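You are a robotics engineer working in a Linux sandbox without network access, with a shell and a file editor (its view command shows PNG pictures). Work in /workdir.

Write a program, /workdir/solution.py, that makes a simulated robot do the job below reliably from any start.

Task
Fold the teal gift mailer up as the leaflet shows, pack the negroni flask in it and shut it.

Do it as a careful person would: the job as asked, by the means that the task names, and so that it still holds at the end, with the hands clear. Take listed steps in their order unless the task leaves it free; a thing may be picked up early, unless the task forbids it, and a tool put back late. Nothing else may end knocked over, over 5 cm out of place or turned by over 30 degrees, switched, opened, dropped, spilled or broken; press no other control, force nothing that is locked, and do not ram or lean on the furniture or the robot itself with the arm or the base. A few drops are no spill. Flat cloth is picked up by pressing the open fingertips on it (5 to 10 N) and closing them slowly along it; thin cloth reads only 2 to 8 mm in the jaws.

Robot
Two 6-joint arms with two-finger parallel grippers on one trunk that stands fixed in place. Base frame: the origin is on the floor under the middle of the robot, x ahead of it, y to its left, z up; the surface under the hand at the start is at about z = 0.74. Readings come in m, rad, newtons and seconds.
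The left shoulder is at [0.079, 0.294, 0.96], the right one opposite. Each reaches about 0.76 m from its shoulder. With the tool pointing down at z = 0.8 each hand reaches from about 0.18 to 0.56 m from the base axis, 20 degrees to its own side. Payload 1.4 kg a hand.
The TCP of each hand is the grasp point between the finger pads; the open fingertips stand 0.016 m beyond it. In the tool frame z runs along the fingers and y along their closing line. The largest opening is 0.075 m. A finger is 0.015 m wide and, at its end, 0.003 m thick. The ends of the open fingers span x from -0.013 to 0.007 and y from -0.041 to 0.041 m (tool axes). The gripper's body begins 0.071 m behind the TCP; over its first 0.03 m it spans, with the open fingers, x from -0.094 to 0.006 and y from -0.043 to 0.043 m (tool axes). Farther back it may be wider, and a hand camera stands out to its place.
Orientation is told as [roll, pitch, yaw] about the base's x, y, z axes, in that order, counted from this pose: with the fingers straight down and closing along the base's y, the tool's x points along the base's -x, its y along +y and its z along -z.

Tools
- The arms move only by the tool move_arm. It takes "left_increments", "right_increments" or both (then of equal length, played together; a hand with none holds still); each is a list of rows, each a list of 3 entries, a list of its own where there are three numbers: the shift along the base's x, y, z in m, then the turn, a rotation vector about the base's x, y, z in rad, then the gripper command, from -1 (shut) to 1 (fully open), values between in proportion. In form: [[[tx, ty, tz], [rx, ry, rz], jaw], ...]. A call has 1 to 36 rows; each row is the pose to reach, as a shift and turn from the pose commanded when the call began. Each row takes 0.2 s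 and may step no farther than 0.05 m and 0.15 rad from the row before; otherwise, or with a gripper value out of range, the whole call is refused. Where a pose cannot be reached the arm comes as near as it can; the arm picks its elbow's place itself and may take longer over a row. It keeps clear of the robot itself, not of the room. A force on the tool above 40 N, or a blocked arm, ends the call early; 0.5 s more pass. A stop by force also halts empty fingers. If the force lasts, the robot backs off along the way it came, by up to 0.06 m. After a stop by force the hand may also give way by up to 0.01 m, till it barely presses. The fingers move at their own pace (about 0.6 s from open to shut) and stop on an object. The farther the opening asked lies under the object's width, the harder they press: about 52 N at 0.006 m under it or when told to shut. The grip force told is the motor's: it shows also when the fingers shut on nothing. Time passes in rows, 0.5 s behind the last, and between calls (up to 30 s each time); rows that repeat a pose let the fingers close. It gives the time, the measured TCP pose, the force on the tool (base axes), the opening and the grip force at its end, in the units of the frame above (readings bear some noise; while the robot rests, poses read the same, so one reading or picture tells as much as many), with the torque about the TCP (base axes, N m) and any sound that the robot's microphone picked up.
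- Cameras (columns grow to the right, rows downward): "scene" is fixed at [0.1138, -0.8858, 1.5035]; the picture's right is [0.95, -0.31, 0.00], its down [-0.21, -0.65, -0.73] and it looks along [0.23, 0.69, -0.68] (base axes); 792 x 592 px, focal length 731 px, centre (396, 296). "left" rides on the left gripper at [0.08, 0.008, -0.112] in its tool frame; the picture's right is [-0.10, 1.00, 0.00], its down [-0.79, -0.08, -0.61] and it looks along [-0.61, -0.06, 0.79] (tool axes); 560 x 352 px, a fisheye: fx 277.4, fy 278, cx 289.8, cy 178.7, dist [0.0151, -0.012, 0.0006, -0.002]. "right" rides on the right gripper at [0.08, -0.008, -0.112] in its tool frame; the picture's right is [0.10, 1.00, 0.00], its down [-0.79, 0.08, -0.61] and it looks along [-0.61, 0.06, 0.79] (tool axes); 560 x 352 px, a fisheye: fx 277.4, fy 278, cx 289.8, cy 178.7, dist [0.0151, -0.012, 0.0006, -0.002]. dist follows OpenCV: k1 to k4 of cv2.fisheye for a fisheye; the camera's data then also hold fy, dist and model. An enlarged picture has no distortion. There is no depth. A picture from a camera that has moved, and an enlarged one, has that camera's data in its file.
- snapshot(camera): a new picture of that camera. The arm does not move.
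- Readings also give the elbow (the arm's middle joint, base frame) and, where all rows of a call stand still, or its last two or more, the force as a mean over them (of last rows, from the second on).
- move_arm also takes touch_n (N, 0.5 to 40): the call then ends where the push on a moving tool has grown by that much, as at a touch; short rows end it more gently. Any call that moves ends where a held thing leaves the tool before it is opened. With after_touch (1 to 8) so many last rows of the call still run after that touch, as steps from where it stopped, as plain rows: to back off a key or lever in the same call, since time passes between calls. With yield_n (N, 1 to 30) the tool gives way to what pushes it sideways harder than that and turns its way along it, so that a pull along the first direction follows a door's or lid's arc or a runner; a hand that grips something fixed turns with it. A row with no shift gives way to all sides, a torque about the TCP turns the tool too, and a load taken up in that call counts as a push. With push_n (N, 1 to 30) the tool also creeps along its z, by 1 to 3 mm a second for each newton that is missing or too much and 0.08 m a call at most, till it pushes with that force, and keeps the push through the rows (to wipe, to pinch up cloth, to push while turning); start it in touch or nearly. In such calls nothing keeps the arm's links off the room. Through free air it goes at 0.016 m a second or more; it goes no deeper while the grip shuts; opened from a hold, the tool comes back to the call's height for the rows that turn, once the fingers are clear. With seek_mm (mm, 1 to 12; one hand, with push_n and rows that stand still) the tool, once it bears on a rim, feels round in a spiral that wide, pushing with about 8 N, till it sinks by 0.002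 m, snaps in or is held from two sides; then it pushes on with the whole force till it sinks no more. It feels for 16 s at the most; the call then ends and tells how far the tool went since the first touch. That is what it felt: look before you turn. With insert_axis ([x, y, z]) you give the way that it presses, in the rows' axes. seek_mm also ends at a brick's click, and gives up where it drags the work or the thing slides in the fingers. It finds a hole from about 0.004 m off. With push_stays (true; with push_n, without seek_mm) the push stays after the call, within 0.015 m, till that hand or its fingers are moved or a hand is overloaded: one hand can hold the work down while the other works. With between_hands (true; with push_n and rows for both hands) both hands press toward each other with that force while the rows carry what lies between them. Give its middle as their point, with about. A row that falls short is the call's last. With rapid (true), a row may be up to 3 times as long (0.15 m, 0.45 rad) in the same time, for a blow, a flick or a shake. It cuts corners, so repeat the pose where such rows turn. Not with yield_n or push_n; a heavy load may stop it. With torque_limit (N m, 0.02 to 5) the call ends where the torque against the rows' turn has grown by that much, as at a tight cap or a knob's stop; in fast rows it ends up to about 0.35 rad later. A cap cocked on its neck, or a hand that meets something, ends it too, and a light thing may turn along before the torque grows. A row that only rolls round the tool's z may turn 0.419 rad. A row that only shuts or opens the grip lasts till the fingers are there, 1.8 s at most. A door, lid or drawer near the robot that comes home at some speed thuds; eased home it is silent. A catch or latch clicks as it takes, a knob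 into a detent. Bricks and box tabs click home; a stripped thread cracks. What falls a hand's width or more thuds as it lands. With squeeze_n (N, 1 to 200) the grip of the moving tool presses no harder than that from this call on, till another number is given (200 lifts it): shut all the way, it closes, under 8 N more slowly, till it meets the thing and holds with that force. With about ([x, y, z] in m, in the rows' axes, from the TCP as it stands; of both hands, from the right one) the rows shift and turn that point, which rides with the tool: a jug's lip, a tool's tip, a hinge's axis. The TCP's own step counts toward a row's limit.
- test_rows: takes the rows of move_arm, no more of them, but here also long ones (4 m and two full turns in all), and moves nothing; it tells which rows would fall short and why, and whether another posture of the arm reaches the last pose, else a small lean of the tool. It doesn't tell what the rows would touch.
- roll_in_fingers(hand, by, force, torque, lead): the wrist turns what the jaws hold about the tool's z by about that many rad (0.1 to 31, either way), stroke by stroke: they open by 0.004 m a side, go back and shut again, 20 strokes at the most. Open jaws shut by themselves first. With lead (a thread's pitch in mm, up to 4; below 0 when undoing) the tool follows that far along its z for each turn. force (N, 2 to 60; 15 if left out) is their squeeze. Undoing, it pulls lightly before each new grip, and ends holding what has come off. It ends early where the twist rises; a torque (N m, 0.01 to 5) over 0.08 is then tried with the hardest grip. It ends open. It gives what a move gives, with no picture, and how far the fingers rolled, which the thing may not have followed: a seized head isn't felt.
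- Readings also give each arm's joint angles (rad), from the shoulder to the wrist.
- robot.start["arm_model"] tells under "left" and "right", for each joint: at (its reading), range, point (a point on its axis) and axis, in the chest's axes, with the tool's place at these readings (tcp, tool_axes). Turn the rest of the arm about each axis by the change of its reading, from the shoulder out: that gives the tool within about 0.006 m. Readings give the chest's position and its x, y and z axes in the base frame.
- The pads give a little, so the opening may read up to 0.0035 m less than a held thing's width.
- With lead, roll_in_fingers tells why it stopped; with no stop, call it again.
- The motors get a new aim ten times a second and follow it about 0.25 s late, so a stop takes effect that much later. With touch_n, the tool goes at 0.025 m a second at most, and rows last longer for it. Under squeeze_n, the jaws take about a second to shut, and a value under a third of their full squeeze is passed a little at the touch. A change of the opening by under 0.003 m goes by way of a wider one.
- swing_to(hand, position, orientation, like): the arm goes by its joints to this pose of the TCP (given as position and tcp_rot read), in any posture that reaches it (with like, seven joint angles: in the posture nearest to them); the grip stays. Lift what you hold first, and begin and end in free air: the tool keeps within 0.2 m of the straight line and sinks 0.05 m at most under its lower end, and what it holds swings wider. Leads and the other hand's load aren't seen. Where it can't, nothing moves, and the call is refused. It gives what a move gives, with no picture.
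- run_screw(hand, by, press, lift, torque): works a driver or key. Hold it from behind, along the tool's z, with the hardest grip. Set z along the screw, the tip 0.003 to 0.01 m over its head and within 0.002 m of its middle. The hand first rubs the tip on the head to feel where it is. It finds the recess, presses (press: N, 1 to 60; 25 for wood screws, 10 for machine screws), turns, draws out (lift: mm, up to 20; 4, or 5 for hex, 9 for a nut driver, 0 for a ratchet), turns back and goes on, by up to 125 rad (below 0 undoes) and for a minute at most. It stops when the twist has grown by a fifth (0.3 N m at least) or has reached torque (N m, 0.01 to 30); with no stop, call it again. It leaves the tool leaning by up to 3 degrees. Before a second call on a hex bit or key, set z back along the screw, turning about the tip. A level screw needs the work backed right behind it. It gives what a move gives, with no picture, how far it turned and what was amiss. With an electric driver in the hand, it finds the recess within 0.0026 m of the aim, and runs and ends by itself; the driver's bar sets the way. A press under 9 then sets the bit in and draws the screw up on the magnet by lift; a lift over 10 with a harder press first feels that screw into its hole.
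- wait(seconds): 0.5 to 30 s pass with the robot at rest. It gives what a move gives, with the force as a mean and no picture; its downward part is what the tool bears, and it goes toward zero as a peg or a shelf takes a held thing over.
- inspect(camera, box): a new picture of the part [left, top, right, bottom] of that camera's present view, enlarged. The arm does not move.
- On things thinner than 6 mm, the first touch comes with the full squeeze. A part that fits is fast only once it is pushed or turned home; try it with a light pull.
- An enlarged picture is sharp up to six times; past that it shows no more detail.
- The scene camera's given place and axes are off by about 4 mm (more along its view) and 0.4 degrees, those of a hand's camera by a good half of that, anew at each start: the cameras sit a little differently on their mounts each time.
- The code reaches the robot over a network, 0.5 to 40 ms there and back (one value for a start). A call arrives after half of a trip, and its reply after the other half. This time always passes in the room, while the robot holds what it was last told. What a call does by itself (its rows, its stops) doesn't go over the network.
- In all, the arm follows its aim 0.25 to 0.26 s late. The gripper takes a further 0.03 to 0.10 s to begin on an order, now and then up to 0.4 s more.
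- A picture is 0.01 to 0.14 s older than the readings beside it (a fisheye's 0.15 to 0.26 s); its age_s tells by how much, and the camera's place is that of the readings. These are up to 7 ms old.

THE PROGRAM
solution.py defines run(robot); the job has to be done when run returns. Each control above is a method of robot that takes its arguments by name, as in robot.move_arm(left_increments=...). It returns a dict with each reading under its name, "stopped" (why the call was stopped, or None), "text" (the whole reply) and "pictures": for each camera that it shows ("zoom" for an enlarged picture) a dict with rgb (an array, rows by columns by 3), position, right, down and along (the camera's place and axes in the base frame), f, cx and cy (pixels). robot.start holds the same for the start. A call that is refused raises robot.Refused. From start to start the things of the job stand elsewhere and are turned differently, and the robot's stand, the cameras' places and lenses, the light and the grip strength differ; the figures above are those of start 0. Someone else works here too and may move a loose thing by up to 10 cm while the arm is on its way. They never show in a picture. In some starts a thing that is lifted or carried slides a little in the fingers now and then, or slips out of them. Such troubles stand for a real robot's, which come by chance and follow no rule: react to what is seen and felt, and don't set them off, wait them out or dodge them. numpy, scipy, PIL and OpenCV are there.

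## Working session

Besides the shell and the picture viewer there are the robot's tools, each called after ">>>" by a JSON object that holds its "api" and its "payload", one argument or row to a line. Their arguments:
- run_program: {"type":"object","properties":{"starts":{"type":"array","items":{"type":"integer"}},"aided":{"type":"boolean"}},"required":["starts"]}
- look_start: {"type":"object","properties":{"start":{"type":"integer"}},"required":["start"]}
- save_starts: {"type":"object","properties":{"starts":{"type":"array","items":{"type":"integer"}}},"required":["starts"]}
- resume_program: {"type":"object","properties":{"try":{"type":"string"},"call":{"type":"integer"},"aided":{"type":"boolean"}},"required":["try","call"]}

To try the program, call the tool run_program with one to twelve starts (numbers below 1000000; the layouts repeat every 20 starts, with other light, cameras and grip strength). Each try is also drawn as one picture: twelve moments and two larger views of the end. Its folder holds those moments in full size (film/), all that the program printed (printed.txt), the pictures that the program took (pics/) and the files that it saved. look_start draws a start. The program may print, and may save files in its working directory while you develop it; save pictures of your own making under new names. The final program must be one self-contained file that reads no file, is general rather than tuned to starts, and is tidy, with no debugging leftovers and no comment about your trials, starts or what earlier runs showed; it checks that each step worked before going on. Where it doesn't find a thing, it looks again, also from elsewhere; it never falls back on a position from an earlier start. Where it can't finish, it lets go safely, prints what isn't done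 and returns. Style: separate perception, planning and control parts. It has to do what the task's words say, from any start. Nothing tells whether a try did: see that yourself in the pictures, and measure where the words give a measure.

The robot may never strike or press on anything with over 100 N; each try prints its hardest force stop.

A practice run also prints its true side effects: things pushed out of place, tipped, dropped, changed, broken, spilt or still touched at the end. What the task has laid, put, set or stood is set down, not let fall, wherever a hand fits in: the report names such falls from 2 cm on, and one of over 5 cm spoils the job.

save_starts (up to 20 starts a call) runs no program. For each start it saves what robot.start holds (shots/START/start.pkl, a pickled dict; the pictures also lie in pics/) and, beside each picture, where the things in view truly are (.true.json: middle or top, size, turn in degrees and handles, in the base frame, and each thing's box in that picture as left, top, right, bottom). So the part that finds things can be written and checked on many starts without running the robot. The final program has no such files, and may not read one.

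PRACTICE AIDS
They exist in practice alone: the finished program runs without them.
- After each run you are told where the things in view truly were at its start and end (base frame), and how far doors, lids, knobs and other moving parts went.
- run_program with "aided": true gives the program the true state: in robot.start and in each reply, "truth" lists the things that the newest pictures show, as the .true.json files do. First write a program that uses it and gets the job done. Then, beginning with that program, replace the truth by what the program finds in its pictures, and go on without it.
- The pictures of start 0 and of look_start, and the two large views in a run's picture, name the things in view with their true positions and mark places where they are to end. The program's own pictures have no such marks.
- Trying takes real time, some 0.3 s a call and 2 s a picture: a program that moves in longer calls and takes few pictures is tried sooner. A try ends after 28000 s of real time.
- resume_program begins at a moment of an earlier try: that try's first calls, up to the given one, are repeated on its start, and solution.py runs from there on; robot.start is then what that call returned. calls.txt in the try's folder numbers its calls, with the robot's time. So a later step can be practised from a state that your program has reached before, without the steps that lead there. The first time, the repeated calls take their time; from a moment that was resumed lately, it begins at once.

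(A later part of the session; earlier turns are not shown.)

```bash
cd /workdir && cat src/70_job.py
```

```text
class Job:
    """The steps of the leaflet, each looked at afterwards and repeated if it did not take."""

    TRIES = 4
    SET_TIME = 4

    def __init__(self, robot):
        self.robot = robot
        self.arms = {s: ArmModel(robot.start, s) for s in SIDES}
        self.motion = Motion(robot, self.arms)
        self.servos = self.motion.servos
        self.calibration = Calibration(self.arms, robot.start["pictures"]["scene"])
        self.mailer, self.flask, self.table = Mailer(FLAT_PLACE), None, None
        self.site, self.packed = np.zeros(3), False

    def steps(self):
        return ([("find the blank", self.meet_blank, ()), ("move the flask aside", self.park_flask, ()),
                 ("pull the blank into reach", self.bring_blank, ()), ("measure the arms", self.calibrate, ()),
                 ("raise the front wall", self.raise_wall, ("front",)),
                 ("crease the front wall", self.crease_front, ()),
                 ("raise the back wall", self.raise_wall, ("back",))]
                + [(f"fold the {NAME[s]} ears in", self.fold_ears, (s,)) for s in SIDES]
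                + [(f"roll the {NAME[s]} wall over", self.roll_side, (s,)) for s in SIDES]
                + [("pack the flask", self.pack_flask, ())]
                + [(f"fold the lid's {NAME[s]} wing", self.fold_wing, (s,)) for s in (RIGHT, LEFT)]
                + [("fold the tuck flap", self.fold_flap, ()), ("shut the lid", self.shut_lid, ())])

    # ---- moves in the mailer's frame ----

    def placed(self, ways):
        return {s: [goal.moved(self.mailer.frame) for goal in aims] for s, aims in ways.items()}

    def go(self, ways, *speeds, **options):
        self.motion.path(self.placed(ways), *speeds, **options)

    def travel(self, ways):
        self.go(ways, 0.13, 0.7)

    def push(self, ways, most=10):
        self.motion.follow(self.placed(ways), most)

    def swing(self, goals):
        self.motion.swing({s: goal.moved(self.mailer.frame) for s, goal in goals.items()})

    def off_by(self, side, goal):
        """How far (mm) the fingertips are from an aim, in its own terms."""
        return ((inv(self.mailer.frame) @ self.servos[side].tip()) - goal.tip)[:3, 3] * (1, side, 1) / MM

    def lift(self, side, height=85):
        now = self.servos[side].aim()
        self.motion.path({side: [Aim(shift(0, 0, z * MM) @ now.tip, now.opening) for z in (6, height)]}, 0.12)

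    def hold(self, side, newtons, pull=0):
        """Press down on what lies under the fingertips, pulling it toward the robot."""
        self.motion.feel_down([side])
        self.motion.bear({side: self.mailer.frame[:3, :3] @ (-pull, 0, -newtons)})

    def check_pinch(self, side):
        if not 0.001 < self.servos[side].read_opening < 0.0045:
            raise Failed("the fingers missed the card")

    def let_set(self):
        self.robot.wait(seconds=self.SET_TIME)

    def retreat(self):
        """Set down what is held, let go, and draw each hand back."""
        for servo in self.servos.values():
            servo.relax()
        with suppress(Failed):
            if self.holds_flask():
                self.set_flask_down(FULL_OPENING)
        for side, servo in self.servos.items():
            tip, slack = servo.tip(), 0.012 if servo.read_opening > 0.001 else 0
            opening = min(max(servo.read_opening + slack, servo.opening), FULL_OPENING)
            rise = max(0, TABLE_Z + 0.11 - tip[2, 3])
            for back in (-0.05 * tip[:3, 2], np.array([0.01, side * 0.02, 0.04])):
                way = [shift(*step) @ tip for step in ((0, 0, 0), back, (*back[:2], max(back[2], rise)))]
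                with suppress(Failed):
                    self.motion.path({side: [Aim(spot, opening) for spot in way]}, squeeze_n=200)
                    break

    # ---- looking ----

    def sight(self, view):
        hands = [part for s, servo in self.servos.items()
                 for name, part in hand_solids(servo.tip(), servo.read_opening).items()
                 if s != view.side or name not in ("camera", "bracket", "motor")]
        return Sight(view, self.calibration.camera(view), hands)

    def look(self, *sides):
        return [self.sight(view) for view in self.motion.look(*sides)]

    def survey(self, guesses=(), doubtful=(), sides=SIDES):
        """Look at the mailer and take over its place and its folds."""
        guesses = [self.mailer, *guesses]
        for rise in (0, 0.025, 0.05):
            self.swing({s: lookout(s, self.packed).moved(shift(0, 0, rise)) for s in sides})
            sights = self.look(*sides)
            if rise and self.mailer.folds["back"] < 20:
                place = find_blank(sights)
                guesses += [] if place is None else [Mailer(place, self.mailer.folds)]
            mailer, agreement = MailerFit(sights).find(guesses, doubtful)
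            if agreement > 0.6:
                self.mailer = mailer
                return sights
            doubtful = CREASES
        raise Failed("the mailer cannot be made out")

    def fold(self, action, wanted, least, doubtful=None, sprung=(), leniency=1.5, heard=False):
        """Do an action until the creases stand at the least angles, less the leniency for each repeat.

        It should give the wanted angles; sprung lists others that it may leave.
        With heard, a click must have come as well.
        """
        for repeat in range(self.TRIES):
            before = self.mailer
            try:
                action()
            except Failed:
                self.retreat()
            self.survey([*map(self.mailer.folded, (wanted, *sprung)), before], doubtful or list(wanted))
            folded = all(self.mailer.folds[crease] >= angle - leniency * repeat for crease, angle in least.items())
            if folded and (self.motion.clicks or not heard):
                return
        raise Failed("the card does not stay folded")

    # ---- getting ready ----

    def sight_blank(self, sights):
        """Hand the views of the flat blank to the calibration."""
        for sight in sights:
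            if not self.calibration.add(sight.view):
                place = find_blank([sight])
                if place is not None:
                    self.calibration.add(sight.view, place)

    def meet_blank(self):
        sights = [self.sight(self.motion.view(s, self.robot.start)) for s in (0, *SIDES)]
        for y in (0.0, -0.1, 0.1, None):
            place = find_blank(sights)
            if place is not None:
                break
            if y is None:
                raise Failed("no flat blank is in sight")
            self.mailer = Mailer((FLAT_PLACE[0], y, 0))
            self.swing({s: lookout(s).moved(shift(0, 0, 0.06)) for s in SIDES})
            sights = self.look(0, *SIDES)
        self.calibration.new_place(place)
        self.sight_blank(sights)
        self.calibration.solve()
        self.mailer = Mailer((np.clip(place[0] + 0.03, 0.33, 0.39), np.clip(place[1], -0.08, 0.08), 0))
        for key in ((0, 100, 130, (0, -5, 10)), (-10, 105, 90, (60, -10, 20))):
            self.swing({s: aim(s, *key, 75) for s in SIDES})
            sights += self.look(*SIDES)
            self.sight_blank(sights[-2:])
            self.calibration.solve()
        self.mailer = Mailer(self.calibration.places[-1])
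        self.seek_flask(sights)
        self.table = Table([sight.from_camera(self.calibration.camera(sight.view))
                            for sight in sights if sight.view.side], self.mailer, self.flask)

    def bring_blank(self):
        for attempt in range(self.TRIES + 2):
            middle = on_table((max(self.mailer.place[0], 0.37), max(self.mailer.place[1], -0.05), 0))
            self.motion.swing({s: lookout(s).moved(middle) for s in SIDES})
            sights = self.look(*SIDES)
            place = find_blank(sights)
            if place is None:
                place = find_blank(sights + self.look(0))
            if place is None:
                raise Failed("the blank is out of sight")
            self.mailer = Mailer(MailerFit(sights).find([Mailer(place)], ())[0].place)
            if self.lies_at(FLAT_PLACE, 0.8 + 0.15 * attempt):
                return
            try:
                self.drag_blank()
            except Failed:
                self.retreat()
        raise Failed("the blank does not follow the fingers")

    def drag_blank(self):
        """Slide the blank along under two fingertips."""
        touches, frames, end = plan_drag(self.mailer.place, FLAT_PLACE + self.site, self.arms[LEFT].points[0])
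        self.swing({s: touches[s].moved(shift(0, 0, 0.035)) for s in SIDES})
        self.go({s: [touches[s]] for s in SIDES})
        self.motion.feel_down(SIDES)
        self.motion.bear({s: (0, 0, -8) for s in SIDES})
        for frame in frames[1:]:
            self.motion.slide({s: frame @ touches[s].tip for s in SIDES}, 8, 0.0045 if frame is frames[-1] else 0.02)
        self.motion.bear({s: (0, 0, -3) for s in SIDES})
        self.motion.path({s: [Aim(shift(0, 0, z) @ self.servos[s].tip()) for z in (0.008, 0.05)] for s in SIDES})
        self.mailer = Mailer(end)

    def calibrate(self):
        middle = on_table(FLAT_PLACE + 0.4 * self.site)
        for _ in range(self.TRIES):
            self.calibration.new_place(self.mailer.place)
            self.sight_blank(self.look(0, *SIDES))
            for left, right in zip(calibration_aims(LEFT), calibration_aims(RIGHT)):
                self.motion.swing({LEFT: left.moved(middle), RIGHT: right.moved(middle)})
                self.sight_blank(self.look(*SIDES))
            agreeing = self.calibration.solve()
            self.survey()
            if agreeing >= 11:
                return
        raise Failed("the views of the blank disagree")

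    # ---- the flask ----

    @staticmethod
    def spot_flask(sights):
        return next((flask for flask in map(find_flask, sights) if flask is not None), None)

    def seek_flask(self, sights):
        """Look over the table until the flask is found; the views are added to the sights."""
        for x, y, yaw in ((0.4, 0.28, 0), (0.48, 0.15, -10), (0.3, 0.3, -20), (0.36, 0.15, 30)):
            self.motion.swing({LEFT: aim(LEFT, 0, 0, 215, (yaw, -20, 0), 75).moved(on_table((x, y, 0))),
                               RIGHT: lookout(RIGHT, True).moved(on_table(FLAT_PLACE * (1, -1, 0)))})
            sights += self.look(0, LEFT)
            self.flask = self.spot_flask(sights[::-1])
            if self.flask is not None:
                return
        raise Failed("the flask is out of sight")

    def coax_flask(self):
        """Slide the flask into reach under a fingertip."""
        over, way = plan_coaxing(self.arms[LEFT], self.flask)
        self.motion.swing({LEFT: over.moved(shift(0, 0, 0.04))})
        self.motion.path({LEFT: [over]})
        self.motion.feel_down([LEFT])
        self.motion.bear({LEFT: (0, 0, -6)})
        self.motion.slide({LEFT: shift(*way) @ self.servos[LEFT].tip()}, 6, 0.02)
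        self.servos[LEFT].relax()
        self.lift(LEFT, 40)
        self.flask = shift(*way) @ self.flask

    def holds_flask(self):
        return self.servos[LEFT].opening == 0 and abs(self.servos[LEFT].read_opening - FLASK_WIDTH) < 0.006

    def take_flask(self, plan):
        """Look at the flask from above it until it is where it was thought to be, then grip it."""
        for _ in range(2 * self.TRIES):
            if self.flask is None:
                self.seek_flask([])
            planned = plan(self.flask)
            if planned is None:
                self.coax_flask()
                continue
            thought = self.flask @ planned[0]
            self.motion.swing({LEFT: flask_hover(thought)})
            self.flask = self.spot_flask(self.look(LEFT))
            planned = None if self.flask is None else plan(self.flask)
            if planned is not None:
                moved = gap(self.flask @ planned[0], thought)
                if np.linalg.norm(moved[:3]) < 0.02 and np.linalg.norm(moved[3:]) < 0.4:
                    break
        else:
            raise Failed("the flask cannot be gripped")
        take, self.flask = self.flask @ planned[0], None
        self.motion.path({LEFT: [Aim(shift(0, 0, 0.035) @ take, FULL_OPENING)]}, 0.12)
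        self.motion.follow({LEFT: [Aim(shift(0, 0, 0.01) @ take, FULL_OPENING)]}, 4)
        if self.servos[LEFT].miss()[2] > 0.006:
            raise Failed("a finger met the flask")
        self.motion.path({LEFT: [Aim(take, FULL_OPENING), Aim(take)]}, 0.04, squeeze_n=200)
        if not self.holds_flask():
            raise Failed("the fingers missed the flask")
        return planned

    def set_flask_down(self, opening):
        self.motion.feel_down([LEFT], 0.004, 6, 30, carrying=True)
        self.servos[LEFT].relax()
        end = shift(0, 0, 0.001) @ self.servos[LEFT].tip()
        self.motion.path({LEFT: [Aim(shift(0, 0, z) @ end, opening) for z in (0, 0, 0.04)]})
        return end

    def park_flask(self):
        self.site, spots = plan_site(self.table, self.arms[LEFT].points[0])
        enough = min(0.022, *(flask_room(spot, self.site, self.table) for spot in spots)) - 0.012
        for _ in range(self.TRIES + 2):
            if self.flask is not None and flask_room(self.flask, self.site, self.table) > enough:
                return
            try:
                _, way = self.take_flask(lambda flask: plan_parking(self.arms[LEFT], flask, spots))
                self.motion.path({LEFT: way}, 0.1, carrying=True)
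                self.motion.path({LEFT: [flask_hover(self.set_flask_down(FULL_OPENING))]}, 0.12)
                self.flask = self.spot_flask(self.look(LEFT))
            except Failed:
                self.retreat()
        raise Failed("the flask stays in the way")

    def flask_inside(self, sights):
        floor = self.mailer.frame @ shift(0, 0, THICK)
        for sight in sights:
            flask = find_flask(sight, floor, (0.075, 0.11))
            if flask is not None:
                ends = apply(inv(floor) @ flask, [(FLASK_FOOT, 0, 0), (FLASK_CAP, 0, 0)])
                return (np.abs(ends[:, :2]) < (0.04, 0.09)).all()
        return False

    def pack_flask(self):
        self.carry(LID_PLACE, 90)
        for _ in range(self.TRIES):
            self.swing({s: aside(s) for s in SIDES})
            try:
                self.lay_flask_in(*self.take_flask(lambda flask: plan_packing(self.arms[LEFT], flask, self.mailer)))
                inside = self.flask_inside(self.look(LEFT))
                self.travel({LEFT: [aim(LEFT, -70, 110, 125, (60, -10, 10), 75)]})
            except Failed:
                inside = False
                self.retreat()
            self.packed = self.flask_inside(self.survey()) or inside
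            if self.packed:
                return
        raise Failed("the flask is not in the mailer")

    def lay_flask_in(self, grip, low, high):
        """Carry the flask low to the mailer, see that it still sits right in the fingers, and set it in."""
< truncated lines 318-333 >
...an angle."""
        for _ in range(self.TRIES):
            now, before = np.clip(self.mailer.folds["front"], 65, 90), self.mailer
            try:
                self.swing({LEFT: front_grip(now, 85, 36), RIGHT: aside(RIGHT)})
                self.go({LEFT: [front_grip(now, 24, opening) for opening in (36, 0, 0)]}, 0.1)
                self.check_pinch(LEFT)
                self.mailer = Mailer(place + self.site, {**before.folds, "front": angle})
                self.go({LEFT: [front_grip(angle, *key) for key in ((24, 0, 1.5), (24, 0), (24, 30), (85, 30))]})
            except Failed:
                self.retreat()
            self.survey([before], ["front"])
            if self.lies_at(place):
                return
        raise Failed("the mailer cannot be moved")

    def lies_at(self, place, slack=1.0):
        return (np.abs(self.mailer.place - place - self.site) / slack < (0.012, 0.018, 7 * DEG)).all()

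    def pry(self, side, at, top):
        """Push a pad on the end of a flat panel and lever it up; gives the table's felt height."""
        for _ in range(3):
            self.go({side: [at(0, 10, 25), at(0, 4, 6)]})
            self.motion.feel_down([side], newtons=7)
            table = self.off_by(side, at(0, 3, 0))[2]
            self.go({side: [at(0, -4, table - 1, 6)] + [at(0, -4, table - 1.5, 12)] * 2}, 0.04)
            self.go({side: [at(angle, -4, table, 12) for angle in (1, 2, *np.linspace(0, top, 5)[1:])]}, 0.04)
            if self.off_by(side, at(top, -4, table))[1] > -6:
                return table
            self.go({side: [at(top, 6, table + 2), at(top - 4, 16, table)]}, 0.06)
        raise Failed("the card's edge slips off the pad")

    def raise_wall(self, wall):
        ear = (wall + " ear", LEFT)

        def action():
            stroke, at = WallStroke(wall, self.mailer, WALL_PLACE + self.site), pry_ear(wall)
            self.travel({LEFT: [at(0, 10, 45)], RIGHT: over_floor(RIGHT, *stroke.HOLD[wall])})
            self.hold(RIGHT, 19)
            if self.mailer.folds[ear] < 9:
                table = self.pry(LEFT, at, 38)
                self.robot.wait(seconds=1.5)
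                self.go({LEFT: [at(38, 6, table + 2), at(34, 16, table)]}, 0.06)
            self.go({LEFT: [under_ear(wall, 64, 14), under_ear(wall, 58, 4)]}, 0.06)
            self.go({LEFT: stroke.fork()}, 0.04)
            self.go({LEFT: [stroke.clamp()] * 2})
            self.check_pinch(LEFT)
            self.lift(RIGHT, 75)
            self.swing({RIGHT: aside(RIGHT)})
            self.go({LEFT: stroke.rise()}, 0.05, 0.5)
            self.let_set()
            self.go({LEFT: stroke.ease()}, 0.05, 0.5)
            self.mailer = Mailer(stroke.place, self.mailer.folds)
            self.travel({LEFT: [aim(LEFT, TOWARD[wall] * 30 - 20, 205, 110, (0, -5, 25), 26)]})

        self.fold(action, {wall: 65 if wall == "front" else 78}, {wall: 50 if wall == "front" else 66}, [wall, ear])

    def crease_front(self):
        """Bend the front wall far over, so that it stays upright."""
        def action():
            if not self.lies_at(WALL_PLACE):
                self.carry(WALL_PLACE, 72)
            self.travel({LEFT: [aim(LEFT, -70, 120, 95, (90, -15, 30))],
                         RIGHT: over_floor(RIGHT, 38, -5, (90, 1, 35))})
            self.hold(RIGHT, 13, 4)
            if self.mailer.folds["front ear", LEFT] > 7:
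                self.go({LEFT: ear_return()[:-1]}, 0.1)
                self.robot.wait(seconds=2)
                self.go({LEFT: ear_return()[-1:]}, 0.1)
            self.travel({LEFT: [aim(LEFT, -92, 30, 65, (90, -20, 35)), front_push(52, 44, 4)]})
            self.push({LEFT: [front_push(angle, 44, newtons=newtons)
                              for angle, newtons in ((78, 0), (100, 3), (120, 6), (136, 8))]}, 6)
            self.motion.bear({LEFT: self.mailer.frame[:3, :3] @ (12, 0, -17)})
            self.let_set()
            self.let_set()
            self.go({LEFT: [front_push(angle, 42, 5) for angle in (135, 115, 95, 75)]
                     + [aim(LEFT, -75, 110, 95, (90, -15, 30))]})
            self.lift(RIGHT)

        self.fold(action, {"front": 85}, {"front": 81}, ["front"] + [("front ear", s) for s in SIDES])

    def fold_ears(self, side):
        ears = {wall: (wall + " ear", side) for wall in ("back", "front")}

        def action():
            self.carry(EAR_PLACE[side], 78)
            self.go({-side: over_floor(-side, -39, 47, (90, 0, 31))}, 0.1)
            self.hold(-side, 15)
            for wall, ear in ears.items():
                if self.mailer.folds[ear] < 58:
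                    come, around, leave = ear_ways(side, wall)
                    self.travel({side: come})
                    self.push({side: around})
                    self.let_set()
                    self.travel({side: leave})
            self.lift(-side)

        self.fold(action, dict.fromkeys(ears.values(), 73), dict.fromkeys(ears.values(), 58))

    def roll_side(self, side):
        """Raise a side wall, roll it over the ears and latch its tabs in the floor."""
        outer, top, inner = (("outer", side), ("top", side), ("inner", side))
        loose = self.mailer.folds["outer", -side] < 80

        def action():
            self.carry(ROLL_PLACE[side], 90)
            if self.mailer.folds[outer] > 8:
                self.survey(doubtful=[top, inner])
            self.motion.clicks = 0
            if self.mailer.folds[outer] > 78:
                self.travel({side: [roll_pinch(side, z, 38) for z in (90, 40)]})
            else:
                self.roll_over(side, loose)
            if not loose:
                self.let_go(-side)
            self.pinch_side(side)
            self.latch_side(side, loose)
            self.let_go(-side)
            above, near, on = (aim(side, -18, 88, z, (0, -22, 5)) for z in (85, 60, 57))
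            self.go({side: [above, near] + [on.pressing(10)] * 8 + [above]})

        square = dict.fromkeys(("front", "back", ("front ear", side), ("back ear", side), outer), 89)
        self.fold(action, {**square, top: 86, inner: 93}, {outer: 80}, ["back", "front", outer],
                  [{outer: 50, top: 42, inner: 62}, {outer: 45, top: 26, inner: 6}], heard=True)

    def let_go(self, side):
        now = self.servos[side].aim()
        if now.tip[2, 3] < TABLE_Z + 0.06:
            opening = 0.04 if self.servos[side].read_opening > 0.001 else 0
            above = shift(-0.015, side * 0.015, TABLE_Z + 0.09 - now.tip[2, 3])
            self.motion.path({side: [Aim(step @ now.tip, opening) for step in (shift(0, 0, 0.002), above)]}, 0.1)

    def prop(self, side, wall, angle, upright):
        self.let_go(side)
        self.go({side: [ear_prop(side, wall, angle, *key) for key in ((40, 45), (40,), (0,), (0,))]}, 0.1)
        self.check_pinch(side)
        self.go({side: [ear_prop(side, wall, part).pressing(8) for part in np.linspace(angle + 1, upright, 4)]})

    def roll_over(self, side, loose):
        """Loose walls are set upright on the way, or their ears would stand too high."""
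        self.travel({side: [aim(side, -25, 200, 110, (0, -16, 15), 30)],
                     -side: over_floor(-side, -17, 50, (0, -23, 15))})
        self.hold(-side, 17)
        for _ in range(self.TRIES):
            start, bend = self.mailer.folds["outer", side], self.mailer.bend(side)
            if start + bend > 14:
                break
            self.pry_side_up(side)
        else:
            raise Failed("the side wall stays flat")
        come, raising = (reroll_ways if bend > 88 else roll_ways)(side, start)
        self.go({side: come}, 0.1)
        self.push({side: raising})
        if loose:
            self.prop(-side, "front", 79, 97)
            self.prop(-side, "back", 74, 92)
        self.push({side: [roll_push(side, 90, *key) for key in ((130, 34, 3, 40), (148, 34, 3, 32))]}, 12)

    def pry_side_up(self, side):
        top, inner, at = ("top", side), ("inner", side), pry_side(side)
        self.travel({side: [at(0, 10, 40)]})
        table = self.pry(side, at, 40)
        self.go({side: [at(bend, -4, table, newtons) for bend, newtons in ((52, 8), (64, 6), (74, 4))]}, 0.04)
        self.robot.wait(seconds=2)
        self.go({side: [at(60, -4, 0), at(45, -2, 0), at(35, 20, 0)]})
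        self.survey([self.mailer.folded({top: 15, inner: 15})], [top], [side])

    def pinch_side(self, side):
        self.push({side: [roll_pinch(side, 20, 32), roll_pinch(side, 10, 38)]}, 6)
        for openings in ((26, 14, 0, 0), (14, 0, 0), (14, 0, 0)):
            self.go({side: [roll_pinch(side, 10, opening) for opening in openings]}, 0.03)
            if 0.006 < self.servos[side].read_opening < 0.0105:
                return
        raise Failed("the side wall does not close over the ears")

    def latch_side(self, side, loose):
        """Wipe down the pinched wall until its tabs click; a back wall that leant inward would be in the way."""
        for wipe, squeeze in enumerate((8, 11, 13, 11)):
            if loose and wipe < 3:
                self.motion.ease_off(-side, self.mailer.frame[:3, :3] @ (1, 0, 1) * (0.5 if wipe else 1.1) * MM)
            self.go({side: [roll_pinch(side, 10, 0)] * 5}, squeeze_n=squeeze)
            self.go({side: [roll_pinch(side, z, 0).pressing(share * squeeze)
                            for z, share in ((8, 1), (6, 1.75), (5, 2), (5, 2))]}, 0.01)
            if self.motion.clicks:
                break
            self.go({side: [roll_pinch(side, z, 13) for z in (6, 6, 6, 10)]}, 0.02, squeeze_n=200)
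            self.go({side: [roll_pinch(side, 10, 0)] * 2})
        self.go({side: [roll_pinch(side, 4, 0).pressing(10)] * 5}, squeeze_n=4)
        self.go({side: [aim(side, u, 89.8, z, (0, -22, 0), opening)
                        for u, z, opening in ((-18, 6, 16), (-18, 9, 60), (-35, 90, 60))]}, squeeze_n=200)

    # ---- the lid ----

    def fold_wing(self, side):
        """Pinch a wing and bend it so far that it stays square to the lid."""
        def action():
            if not self.lies_at(LID_PLACE):
                self.carry(LID_PLACE, 90)
            start = np.clip(self.mailer.folds["wing", side], 0, 85)
            self.travel({side: [aim(side, -25, 150, 170, (90, -8, 35), 60), wing_pinch(side, start, 60, 20, 20)],
                         -side: [aim(-side, -55, 135, 80, (15, -12, 35)), wing_stop(-side, 112, 40)]})
            self.go({side: [wing_pinch(side, start, opening) for opening in (60, 0, 0)],
                     -side: [wing_stop(-side)]}, 0.1)
            self.check_pinch(side)
            angles, place = np.linspace(start, 150, 11)[1:], LID_PLACE + self.site
            self.go(wing_turn(side, self.mailer, place, zip(angles, np.linspace(0, 1.3, 10).clip(0, 1))))
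            self.let_set()
            self.go(wing_turn(side, self.mailer, place, ((140, 0.5), (130, 0), (108, 0), (90, 0))))
            self.go({side: [wing_pinch(side, 90, 30), wing_pinch(side, 90, 30, 0, 50)],
                     -side: [wing_stop(-side), aim(-side, -55, 135, 80, (15, -12, 35))]})
            self.travel({side: [aim(side, -55, 130, 175, (0, -22, 10), 30)]})

        self.fold(action, {("wing", side): 87}, {("wing", side): 81})

    def fold_flap(self):
        def action():
            if not self.lies_at(LID_PLACE):
                self.carry(LID_PLACE, 90)
            start = np.clip(self.mailer.folds["flap"], 0, 60)
            self.travel({LEFT: [aim(LEFT, -30, 120, 215, (60, -12, 25), 60), flap_pinch(start, start - 1, 60, off=40)],
                         RIGHT: over_right_wall()})
            self.hold(RIGHT, 12)
            self.go({LEFT: [flap_pinch(start, start - 3, *key) for key in ((60,), (0,), (0, 8))]}, 0.1)
            self.check_pinch(LEFT)
            self.go({LEFT: [flap_pinch(angle, angle + lid - 3, 0, 9, lid=lid)
                            for angle, lid in np.linspace((start, -3), (108, -22), 6)[1:]]})
            self.robot.wait(seconds=2)
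            for angle, pitch, opening, lid in ((112, 74, 12, -16), (122, 70, 16, -13), (134, 70, 20, -10)):
                self.go({LEFT: [flap_pinch(angle, pitch, opening, 8, before=4, lid=lid, further=5)]})
            self.let_set()
            self.go({LEFT: [flap_pinch(105, 68, 24, before=8, lid=-6), flap_pinch(74, 66, 34, lid=-6),
                            flap_pinch(74, 58, 34, off=40, lid=-6)]})
            self.travel({LEFT: [aim(LEFT, -55, 110, 200, (60, -25, 25), 34)], RIGHT: over_right_wall()[::-1]})

        self.fold(action, {"flap": 66}, {"flap": 57}, sprung=[{"flap": 42}])

    def shut_lid(self):
        """Lower the lid, squeeze the flap in behind the front wall and press the lid home."""
        def action():
            if not self.lies_at(LID_PLACE) and self.mailer.folds["lid"] < 10:
                self.carry(LID_PLACE, 90)
            start, flap = min(lid_lean(self.mailer.folds) - 1, 40), self.mailer.folds["flap"]
            self.travel({LEFT: [aim(LEFT, -40, 100, 230, (70, -15, 30), 72), lid_push(start, -60, 0, 75, 14),
                                lid_push(start, 16, -5, 75, 10)], RIGHT: over_right_wall()})
            self.hold(RIGHT, 19)
            try:
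                self.push({LEFT: [lid_push(*key) for key in ((-6, 17, -6), (5, 17, -8), (20, 17, -12), (35, 19, -16),
                                                             (47, 24, -18)) if key[0] > start]}, 6)
                self.go({LEFT: [lid_corner(47, flap)]})
                self.push({LEFT: [lid_corner(*key) for key in (
                    (47, 75), (47, 95), (47, 110), (48, 116), (50, 116), (53, 116), (58, 116), (63, 114),
                    (68, 112, 29), (72, 108, 24))]}, 8)
                for _ in range(3):
                    if self.servos[LEFT].miss()[2] > 0.003:
                        self.push({LEFT: [lid_corner(73, 107, 23)]}, 11)
                self.push({LEFT: [lid_push(76, 26, 17, 37), lid_push(80, 24, 6, 52), lid_push(85, 22, 5, 66),
                                  lid_push(88, 22, 10), lid_push(90, 22, 10).pressing(10)]}, 7)
            except Failed:
                self.servos[LEFT].relax()
                self.lift(LEFT, 125)
                raise
            self.let_set()
            self.go({LEFT: [lid_push(90, 22, 10, off=10), lid_push(90, 22, 10, off=90)]})
            self.lift(RIGHT, 60)

        self.fold(action, {"back": 91, "lid": 91, "flap": 88}, {"lid": 85, "flap": 80}, leniency=0)


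def run(robot):
    job = Job(robot)
    steps = job.steps()
    for index, (_, step, arguments) in enumerate(steps):
        try:
            step(*arguments)
        except (Failed, robot.Refused) as trouble:
            print(f"Stopped: {trouble}. Not done: {'; '.join(name for name, _, _ in steps[index:])}.")
            try:
                job.retreat()
            except (Failed, robot.Refused):
                print("The hands could not be drawn back.")
            return
    print("The mailer is folded, packed and shut.")
```

```bash
cd /workdir && cat src/60_ctl.py && cat src/z.py && cat build.sh && cat dry.py
```

```text
# =============================================================================
# Control
# =============================================================================

class Servo:
    """Turns aims into commands for one arm, allowing for its softness and friction."""

    STIFFNESS = np.array([250.0, 300, 250, 28, 23, 6])
    FRICTION = np.array([0.1, 0.3, 0.3, 0.55, 0.55, 0.65]) * DEG

    def __init__(self, model, start):
        self.model, self.side = model, model.side
        self.joints = model.rest
        self.read(start)
        self.command = read_pose(start, self.side)
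        self.wanted = self.joints
        self.opening, self.force, self.trim = FULL_OPENING, np.zeros(3), 0.0
        self.sliding, self.unsure = np.zeros(6), False
        self.lag = np.c_[self.FRICTION, np.zeros(6)]
        self.lag_doubt = np.array([np.diag([0.25 * DEG, 0.5 * DEG]) ** 2] * 6)

    def read(self, reply):
        name = NAME[self.side]
        rough = np.array(reply[name + "_joint angles"])[REAL_JOINTS]
        fine = self.model.solve(read_pose(reply, self.side), rough, self.model.read_tcp)
        self.joints = rough if fine is None else fine
        self.read_opening = reply[name + "_opening"]
        self.read_force = np.array(reply[name + "_wrist_force"])
        self.read_torque = np.array(reply[name + "_torque"])

    def felt_command(self):
        """The pose that the robot now commands, judged by where the arm is and how hard it pushes."""
        if np.linalg.norm(self.read_force) < 8:
            return self.model.read_tcp(self.joints)
        lever = -self.model.read_tcp(self.joints)[:3, :3] @ TIP[:3, 3]
        load = np.r_[self.read_force, self.read_torque + cross(lever, self.read_force)]
        return self.model.read_tcp(self.joints - self.model.jacobian(self.joints).T @ load / self.STIFFNESS)

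    def tip(self):
        return self.model.tip(self.joints)

    def aim(self):
        return Aim(self.model.tip(self.wanted), self.opening, self.force, self.wanted, self.trim)

    def commands(self, aims):
        """The TCP poses to command for a run of aims."""
        poses, last = [], self.joints
        for aim in aims:
            self.sliding = np.clip(self.sliding + (aim.joints - last) / (0.1 * DEG), -1, 1)
            torque = self.model.jacobian(aim.joints)[:3].T @ aim.force
            joints = aim.joints + aim.trim + torque / self.STIFFNESS + self.lag[:, 0] * self.sliding + self.lag[:, 1]
            self.sent = np.clip(joints, self.model.low + 0.01, self.model.high - 0.01)
            poses.append(self.model.read_tcp(self.sent))
            last = aim.joints
        self.wanted, self.opening, self.force, self.trim = aim.joints, aim.opening, aim.force, aim.trim
        return poses

    def learn(self):
        """Update friction and bias from where a move through free air came to rest.

        After a stop, the miss tells instead where the robot's command has got to.
        """
        if self.unsure or np.linalg.norm(self.miss()) > 0.008:
            if np.linalg.norm(self.read_force) < 8:
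                self.command, self.unsure = self.model.read_tcp(self.sent + self.joints - self.wanted), False
            return
        for i in np.flatnonzero(np.abs(self.sliding) == 1):
            row = np.array([self.sliding[i], 1.0])
            gain = self.lag_doubt[i] @ row / (row @ self.lag_doubt[i] @ row + (0.25 * DEG) ** 2)
            surprise = self.sent[i] - self.joints[i] - row @ self.lag[i]
            self.lag[i] += gain * np.clip(surprise, -DEG, DEG)
            self.lag_doubt[i] += np.diag([0, 0.04 * DEG]) ** 2 - np.outer(gain, row @ self.lag_doubt[i])

    def miss(self):
        return (self.tip() - self.model.tip(self.wanted))[:3, 3]

    def next_trim(self, most):
        """The trim that makes up for the present miss, pressing by `most` newtons at the most."""
        levers = self.model.jacobian(self.joints)[:3]
        give = levers.T / self.STIFFNESS[:, None]
        force = np.linalg.solve(levers @ give, levers @ (self.trim * np.ones(6)))
        force -= 0.8 * np.linalg.solve(levers @ give + 0.0006 * np.eye(3), self.miss())
        return give @ force * min(1, most / (np.linalg.norm(force) + 1e-9))

    def relax(self):
        self.wanted, self.force, self.trim = self.joints, np.zeros(3), 0.0


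class Motion:
    """Plays paths of aims on one arm or on both together."""

    ROW_TIME = 0.2
    JAW_STEP = 0.0035
    BLOCKED = 22
    NEAR_ENOUGH = 0.012

    def __init__(self, robot, arms):
        self.robot = robot
        self.servos = {s: Servo(arms[s], robot.start) for s in SIDES}
        self.reply = robot.start
        self.clicks = 0

    def play(self, rows, carrying=False, **options):
        """Run one aim a row; rows maps a side to its aims, with their joints solved."""
        steps, sides, slips = self.steps(rows), list(rows), 0
        while steps:
            chunk = steps[:36]
            self.reply = self.robot.move_arm(**{NAME[s] + "_increments": self.increments(s, chunk) for s in sides},
                                             **options)
            done, text = len(chunk), self.reply["text"]
            self.clicks += text.count("click")
            cut = re.search(r"row (\d+)", text) if self.reply["stopped"] or "out of reach" in text else None
            for s, servo in self.servos.items():
                servo.read(self.reply)
                servo.command = chunk[min(int(cut[1]), done) - 1 if cut else -1][s][0]
                if self.reply["stopped"] or NAME[s] + " hand out of reach" in text:
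                    servo.command, servo.unsure = servo.felt_command(), True
            if self.reply["stopped"] or "out of reach" in text:
                short = max(map(float, re.findall(r"short by ([\d.]+) m", text)), default=1.0)
                if cut and not self.reply["stopped"] and short < self.NEAR_ENOUGH:
                    done = int(cut[1])
                elif cut and "left the tool" in text and not carrying and slips < 6:
                    done, sides, slips = int(cut[1]) - 1, SIDES, slips + 1
                else:
                    for servo in self.servos.values():
                        servo.relax()
                    raise Failed("an arm was stopped on its way")
            steps = steps[done:]

    def steps(self, rows):
        """For each row, each hand's command and opening; long rows are split."""
        count = max(len(aims) for aims in rows.values())
        poses = {s: [servo.command] * (count + 1) for s, servo in self.servos.items()}
        openings = {s: [servo.opening] * count for s, servo in self.servos.items()}
        for s, aims in rows.items():
            aims = aims + aims[-1:] * (count - len(aims))
            poses[s][1:], openings[s] = self.servos[s].commands(aims), [aim.opening for aim in aims]
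        steps = []
        for i in range(count):
            gaps = np.array([gap(poses[s][i + 1], poses[s][i]) for s in SIDES])
            parts = 1 + int(max(np.linalg.norm(gaps[:, :3], axis=1).max() / 0.049,
                                np.linalg.norm(gaps[:, 3:], axis=1).max() / 0.148))
            steps += [{s: (blend(poses[s][i], poses[s][i + 1], (k + 1) / parts), openings[s][i]) for s in SIDES}
                      for k in range(parts)]
        return steps

    def increments(self, side, steps):
        moves = [(gap(step[side][0], self.servos[side].command), step[side][1]) for step in steps]
        return [[move[:3].tolist(), move[3:].tolist(), float(np.clip(2 * opening / FULL_OPENING - 1, -1, 1))]
                for move, opening in moves]

    def path(self, ways, speed=0.08, turn_speed=0.6, **options):
        """Straight lines through aims; ways maps a side to its list of them."""
        last = {s: self.servos[s].aim() for s in ways}
        joints = {s: last[s].joints for s in ways}
        rows = {s: [] for s in ways}
        for leg in range(max(len(aims) for aims in ways.values())):
            goal = {s: aims[min(leg, len(aims) - 1)] for s, aims in ways.items()}
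            seconds = max(max(np.linalg.norm(gap(goal[s].tip, last[s].tip)[:3]) / speed,
                              np.linalg.norm(gap(goal[s].tip, last[s].tip)[3:]) / turn_speed,
                              np.linalg.norm(goal[s].force - last[s].force) / 20,
                              abs(goal[s].opening - last[s].opening) / 0.1) for s in ways)
            count = max(1, int(np.ceil(seconds / self.ROW_TIME - 0.2)))
            for s in ways:
                a, b, model = last[s], goal[s], self.servos[s].model
                notches = max(1, int(abs(b.opening - a.opening) / self.JAW_STEP))
                for part in np.arange(1, count + 1) / count:
                    tip = blend(a.tip, b.tip, part)
                    joints[s] = model.reach(tip, joints[s])
                    opening = a.opening + round(part * notches) / notches * (b.opening - a.opening)
                    rows[s].append(Aim(tip, opening, a.force + part * (b.force - a.force), joints[s],
                                       a.trim + part * (b.trim - a.trim)))
            last = goal
        self.play(rows, **options)

    def follow(self, ways, most=10, speed=0.06, **options):
        """Like path, but aim by aim, making up for what the work pushes the hands off their way."""
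        for leg in range(max(len(aims) for aims in ways.values())):
            goals = {s: aims[min(leg, len(aims) - 1)] for s, aims in ways.items()}
            self.path({s: [Aim(aim.tip, aim.opening, aim.force, trim=self.servos[s].next_trim(most))]
                       for s, aim in goals.items()}, speed, **options)
            if any(np.linalg.norm(self.servos[s].read_force + goals[s].force) > self.BLOCKED for s in goals):
                raise Failed("a hand is blocked")

    def feel_down(self, sides, first=0.005, newtons=4, steps=8, **options):
        """Lower these hands in small steps until each of them bears on something."""
        free = {s: min(self.servos[s].read_force[2], 4) for s in sides}
        for step in [first] + [0.003] * steps:
            aims = {s: self.servos[s].aim() for s in free}
            self.path({s: [Aim(shift(0, 0, -step) @ aim.tip, aim.opening, trim=aim.trim)]
                       for s, aim in aims.items()}, 0.03, **options)
            free = {s: force for s, force in free.items()
                    if self.servos[s].read_force[2] < force + newtons and self.servos[s].miss()[2] < 0.007}
            if not free:
                return
        raise Failed("there is nothing under the fingers")

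    def bear(self, forces):
        """Bear on the work with these forces, from where the hands are."""
        for s in forces:
            self.servos[s].relax()
        self.path({s: [Aim(self.servos[s].tip(), self.servos[s].opening, force)] for s, force in forces.items()})

    def ease_off(self, side, way):
        """Let a hand that presses on a stop give way along a short vector, in small steps."""
        servo, length = self.servos[side], np.linalg.norm(way)
        if np.linalg.norm(servo.force) > 2:
            self.bear({side: -1.5 * way / length})
        start = servo.tip()
        for _ in range(8):
            now = servo.aim()
            self.path({side: [Aim(shift(*0.0015 * way / length) @ now.tip, now.opening, now.force)]})
            if (servo.tip() - start)[:3, 3] @ way > length ** 2:
                return

    def slide(self, tips, newtons, near):
        """Bear down and draw the work along, pulling harder until the fingertips are near these poses."""
        pulls = {s: np.zeros(3) for s in tips}
        for most in (5.5, 9, 11, 12):
            behind = {s: (tip - self.servos[s].tip())[:3, 3] for s, tip in tips.items()}
            if all(np.linalg.norm(way[:2]) < near for way in behind.values()):
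                return
            for s, way in behind.items():
                pulls[s][:2] += way[:2] / 0.0035
                pulls[s] *= min(1, most / (np.linalg.norm(pulls[s]) + 1e-9))
            self.path({s: [Aim(shift(0, 0, -behind[s][2]) @ tip, 0, pulls[s] - (0, 0, newtons))]
                       for s, tip in tips.items()})

    def swing(self, goals):
        """Go through free air by the joints; goals maps a side to its aim."""
        try:
            self.turn_joints(goals)
        except Failed:
            self.path({s: [Aim(shift(0, 0, 0.02) @ self.servos[s].tip(), self.servos[s].opening)] for s in goals})
            self.turn_joints(goals)

    def turn_joints(self, goals):
        ends, count = {}, 2
        for s, goal in goals.items():
            servo = self.servos[s]
            ends[s] = servo.model.reach(goal.tip)
            move = gap(goal.tip, servo.aim().tip)
            count = max(count, 2 + int(max(np.linalg.norm(move[:3]) / 0.04, np.linalg.norm(move[3:]) / 0.13,
                                           np.abs(ends[s] - servo.wanted).max() / 0.14)))
        parts = np.r_[np.arange(1, count) / (count - 0.8), 1]
        self.play({s: [Aim(None, goal.opening, joints=ends[s] * part + self.servos[s].wanted * (1 - part))
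                       for part in parts] for s, goal in goals.items()})
        for s in goals:
            self.servos[s].learn()

    def look(self, *sides):
        """New views from these cameras, once the arms have come to rest."""
        time.sleep(0.4)
        return [self.view(s, self.robot.snapshot(camera=NAME.get(s, "scene"))) for s in sides]

    def view(self, side, reply):
        picture = reply["pictures"][NAME.get(side, "scene")]
        if not side:
            return View(picture, 0)
        servo = self.servos[side]
        joints = servo.model.solve(camera_pose(picture) @ inv(servo.model.mount), servo.joints,
                                   servo.model.read_tcp)
        return View(picture, side, servo.joints if joints is None else joints)


STATE=None;STOP=99;TRUE=False;SAVE=True
FC=[]
def dump(name,obj):
    if SAVE: pickle.dump(obj,open(name,'wb'))
def pack_s(s): return (dict({k:v for k,v in s.view.picture.items() if k!='rgb'}),cv2.imencode('.png',np.uint8(s.view.rgb))[1].tobytes(),s.view.side,inv(s.to_camera),[(v.tip(),v.read_opening) for v in J.servos.values()])
def pl(p): return '(%.0f,%.0f,%.1f)'%(p[0]/MM,p[1]/MM,p[2]/DEG)
def where(): return '>'.join(f.name for f in traceback.extract_stack() if f.filename==where.__code__.co_filename and f.name not in('run','where','play','_play','path','follow','fold','action','go','_find','_fail','__init__'))
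def hooks():
    play0,find0,solve0,flask0=Motion.play,MailerFit.find,Calibration.solve,find_flask
    def _play(s,rows,**k):
        try: play0(s,rows,**k)
        finally:
            B=J.mailer.frame;x=''
            for d in rows:
                v=s.servos[d];m=lambda p:','.join('%.0f'%a for a in p)
                x+=f" {NAME[d][0]}[{m((inv(B)@v.tip())[:3,3]/MM*[1,d,1])}] e[{m(B[:3,:3].T@v.miss()/MM*[1,d,1])}] F[{m(s.reply[NAME[d]+'_wrist_force'])}] o{v.read_opening/MM:.1f}"
                FC.append((gap(v.felt_command(),v.command),gap(v.model.read_tcp(v.joints),v.command),v.read_force))
            ch={k:v for k,v in D.fresh.items() if abs(v-D.shown.get(k,0))>1.9};D.shown.update(ch)
            t=D.things.get('teal gift mailer')
            D.p(D.n,where().split('>',1)[-1],x,*(['|',ff(ch),pl(D.place()),'tilt%d'%t['tilt']*(t['tilt']>1)] if t else []))
    def _find(s,guesses,doubtful):
        t=time.time();m,a=find0(s,guesses,doubtful);tr=(D.place(),dict(D.folds)) if 'teal gift mailer' in D.things else None
        dump(f'fit_{D.n:03d}.pkl',([pack_s(x) for x in s.sights],[(g.place,g.folds) for g in guesses],list(doubtful),tr))
        D.p('##',D.n,'fit',pl(m.place),ff({k:v for k,v in m.folds.items() if abs(v)>3}),'a=%.2f %.0fs'%(a,time.time()-t))
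        if tr:
            D.p('##   true',pl(m.place-tr[0]),ff({k:v for k,v in tr[1].items() if abs(v-m.folds[k])>3}))
            if TRUE:
                if max(map(abs,tr[1].values()))<3: J.G=m.frame@inv(on_table(tr[0]))
                F=J.G@on_table(tr[0]);p=np.r_[F[:2,3],np.arctan2(F[1,0],F[0,0])]
                return Mailer(m.place if (np.abs(m.place-p)<(.0025,.0025,.025)).all() else p,tr[1]),1
        return m,a
    def _solve(s):
        n=solve0(s);D.p('## cal',n,np.round(s.scores).astype(int),pl(s.places[-1]));return n
    def _flask(sight,*a):
        f=flask0(sight,*a);dump(f'flask_{D.n:03d}_{sight.view.side}.pkl',(pack_s(sight),a))
        D.p('## flask',sight.view.side,None if f is None else pl([*f[:2,3],np.arctan2(f[1,0],f[0,0])]));return f
    def _fail(s,*a): Exception.__init__(s,*a);D.p('## FAIL',D.n,where(),*a)
    Motion.play,MailerFit.find,Calibration.solve,Failed.__init__=_play,_find,_solve,_fail;globals()['find_flask']=_flask
def run(robot):
    global D,J
    D=Dev(robot,5000);D.shown={};k=0
    if STATE: J,k=load_state(D,STATE)
    else: J=Job(D)
    hooks();steps=J.steps()
    for i in range(k,min(STOP,len(steps))):
        D.p('#### step',i,steps[i][0],'t=%.0f real=%.0f'%(D.t,time.time()-D.t0))
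        try: steps[i][1](*steps[i][2])
        except Exception as e:
            D.p('#### STOPPED',i,steps[i][0],e if isinstance(e,Failed) else traceback.format_exc());D.snapshot(camera='scene');return
        save_state(D,(J,i+1));dump('fc.pkl',FC)
    D.p('#### DONE t=%.0f real=%.0f'%(D.t,time.time()-D.t0))
#!/bin/bash
# build.sh [-s run call] files...
cd /workdir; S=""
if [ "$1" = -s ]; then S=$(ls runs/$2*/state_$3.pkl); echo $S; shift 3; fi
cat src/[0-9]*.py src/dev.py "$@" > solution.py
[ -n "$S" ] && python3 -c "import base64,zlib;print('STATE=%r'%base64.b64encode(zlib.compress(open('$S','rb').read())).decode())" >> solution.py
python3 -m py_compile solution.py
import solution as S, os, sys, json, glob
from solution import *
import tool as TL
k=int(sys.argv[1]);first,last=(int(sys.argv[2]),int(sys.argv[3])) if len(sys.argv)>2 else (0,99)
st=pickle.load(open(f'shots/{k}/start.pkl','rb'));T={}
for f in glob.glob(f'shots/{k}/pics/*.true.json'):
    j=json.load(open(f));T.update({t['name']:t for t in (j if isinstance(j,list) else j['things'])})
m=T['teal gift mailer'];m=np.r_[m['centre'][:2],(m['yaw']+90)*DEG];f=T['negroni flask'];F=[on_table((*f['centre'][:2],(f['yaw']+90)*DEG))@shift(-.014,0,0)]
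LEAF={'leaf':TL.leaflet(k)} if last<4 else TL.LEAF
ALL=[];YA={};LOW=[];YM={}
def play(self,rows,**kw):
    count=max(len(a) for a in rows.values());worst={};stack=[f for f in traceback.extract_stack() if 'solution' in f.filename];names=[f.name for f in stack]
    free=set(names)&{'swing','travel','lift'};cs=J.mailer.folded(W if 'survey' in names and 'carry' not in names and 'raise_side' not in names else {}).solids();R.n+=1;R.t+=count*.2+.5
    for i in range(count):
        for s,a in rows.items():
            a=a[min(i,len(a)-1)];v=self.servos[s]
            if np.abs(a.joints-v.joints).max()>.4: worst['jump',s]=-np.abs(a.joints-v.joints).max()
            v.joints=v.wanted=v.sent=a.joints;v.opening=v.read_opening=a.opening;v.force=a.force
            r=min(v.model.room(a.joints),161*DEG-a.joints[2])
            if r<0.05: worst['room',s,int(a.joints[2]>158*DEG)]=min(worst.get(('room',s,int(a.joints[2]>158*DEG)),1),r/10)
        H={s:TL.arm_solids(v.model,v.joints,v.opening) for s,v in self.servos.items()}
        c=clearances(H[1],H[-1],0.012);c.update({'WW':min(clearances(*[{k:x for k,x in H[d].items() if k[0]=='wrist'} for d in SIDES],0.07).values(),default=1)});c={k:d for k,d in c.items() if d<.05}
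        if 2<step<11:
            for so,at in H[1].values(): p=apply(at,so.points);LOW.append(p[p[:,2]<TABLE_Z+.042]);YM[step]=max(YM.get(step,0),round(p[:,1].max(),3))
        if step>2: ALL.extend(apply(at,so.corners) for so,at in H[1].values());ALL.append(self.servos[1].model.chain(self.servos[1].joints)[2][2][None]+[0,.04,0]);YA[step]=max(YA.get(step,(0,)),*[tuple((p[p[:,1].argmax()][[1,0,2]]*1000).round().tolist()) for p in ALL[-25:]])
        for s in rows:
            v=self.servos[s];c.update(clearances(hand_solids(v.model.read_tcp(v.joints)@TIP,v.opening),TL.PLATE,0.022))
            if s<0: c.update(clearances(H[s],LEAF,0.012))
            if free: c.update({((s,k[0]),k[1]):d for k,d in clearances(H[s],cs,0.004).items() if k[1]!='floor'})
            for k,(so,at) in H[s].items():
                z=apply(at,so.corners)[:,2].min()-TABLE_Z
                if z<(-0.008 if k[-1]==0 else 0.005): c[k,'table']=z
        for k,d in c.items(): worst[k]=min(worst.get(k,1),d)
    if worst and step>=first: print(step,R.n,[f.line[:60] for f in stack if f.name not in('play','path','swing','go','follow','push','travel','lift')][-1],str([(k,round(float(d)*1000)) for k,d in sorted(worst.items(),key=lambda x:x[1])[:2]]).replace("'",''))
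class R:
    start=st;Refused=KeyError;n=0;t=0
    def __getattr__(s,n): return lambda **k:dict(st,text='')
J=Job(R());_s=[J.sight(J.motion.view(d,st)) for d in(0,1,-1)];TB=Table(_s[1:],Mailer(m),F[0])
Motion.play=play;Job.look=lambda s,*a:[None];Job.sight=lambda s,v:type('x',(),dict(view=type('v',(),dict(side=0))));Job.sight_blank=Job.check_pinch=lambda *a:None;Job.holds_flask=Job.flask_inside=lambda *a:True
Job.look=lambda s,*a:[s.sight(0)];Calibration.solve=lambda s:20;Servo.learn=lambda s:0
S.find_blank=lambda s:m if step<1 else J.mailer.place
S.find_flask=lambda s,*a:a[0] if a else F[0]
def sfd(s,o,f=Job.set_flask_down): t=s.servos[1].tip();F[0]=on_table((*t[:2,3],np.arctan2(t[1,0],t[0,0])+np.pi*(GR[0][0,0]<0)));return f(s,o)
def tf(s,p,f=Job.take_flask): r=f(s,p);GR[0]=r[0];print('  take pitch %.0f roll %.0f'%(np.arcsin(r[0][2,0])/DEG,np.arcsin(r[0][2,1])/DEG));return r
def cx(s,f=Job.coax_flask): f(s);F[0]=s.flask;print('  coax')
GR=[0];Job.set_flask_down,Job.take_flask,Job.coax_flask=sfd,tf,cx;S.Table=lambda *a:TB
MailerFit.find=lambda s,g,d:(g[0] if len(g)<2 or d==['front'] else g[1],1);W={};fold0=Job.fold
def fold(s,action,wanted,*a,**k):
    global W
    W=wanted;fold0(s,action,wanted,*a,**k);W={}
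def retreat(s): raise SystemExit(traceback.format_exc()[-700:])
Job.fold=fold;Job.retreat=retreat;lock=Job.latch_side
def lk(s,side,l): lock(s,side,l);s.motion.clicks=1
Job.latch_side=lk
def ps(s,side,f=Job.pinch_side):
    try: f(s,side)
    except Failed: pass
Job.pinch_side=ps
def fd(s,sides,*a,**k): s.path({d:[Aim(shift(0,0,-.008 if len(sides)<2 else -.012)@s.servos[d].aim().tip,s.servos[d].opening)] for d in sides})
Motion.feel_down=fd
J=Job(R())
if os.environ.get('COR'):
    for d,c in pickle.load(open('cors.pkl','rb'))[os.environ['COR']].items(): J.arms[d].correction=c
for step,(name,fn,a) in enumerate(J.steps()):
    if step>last: break
    pass
    fn(*a)
print('dry done',k,R.n,round(R.t),J.site/MM,F[0][:2,3]/MM,round(np.arctan2(F[0][1,0],F[0][0,0])/DEG),[(round(np.arctan2(e[1],e[0])/DEG),round(e[2]/MM)) for e in TB.edges])

if len(sys.argv)>4: pickle.dump(np.vstack(LOW),open('low.pkl','wb'));print(YM)

if len(sys.argv)>4: print(YA);A=np.vstack(ALL);print([(a,round((A[:,:2]@unit(a)).max()*1000)) for a in (75,85,90,95,105)])
```

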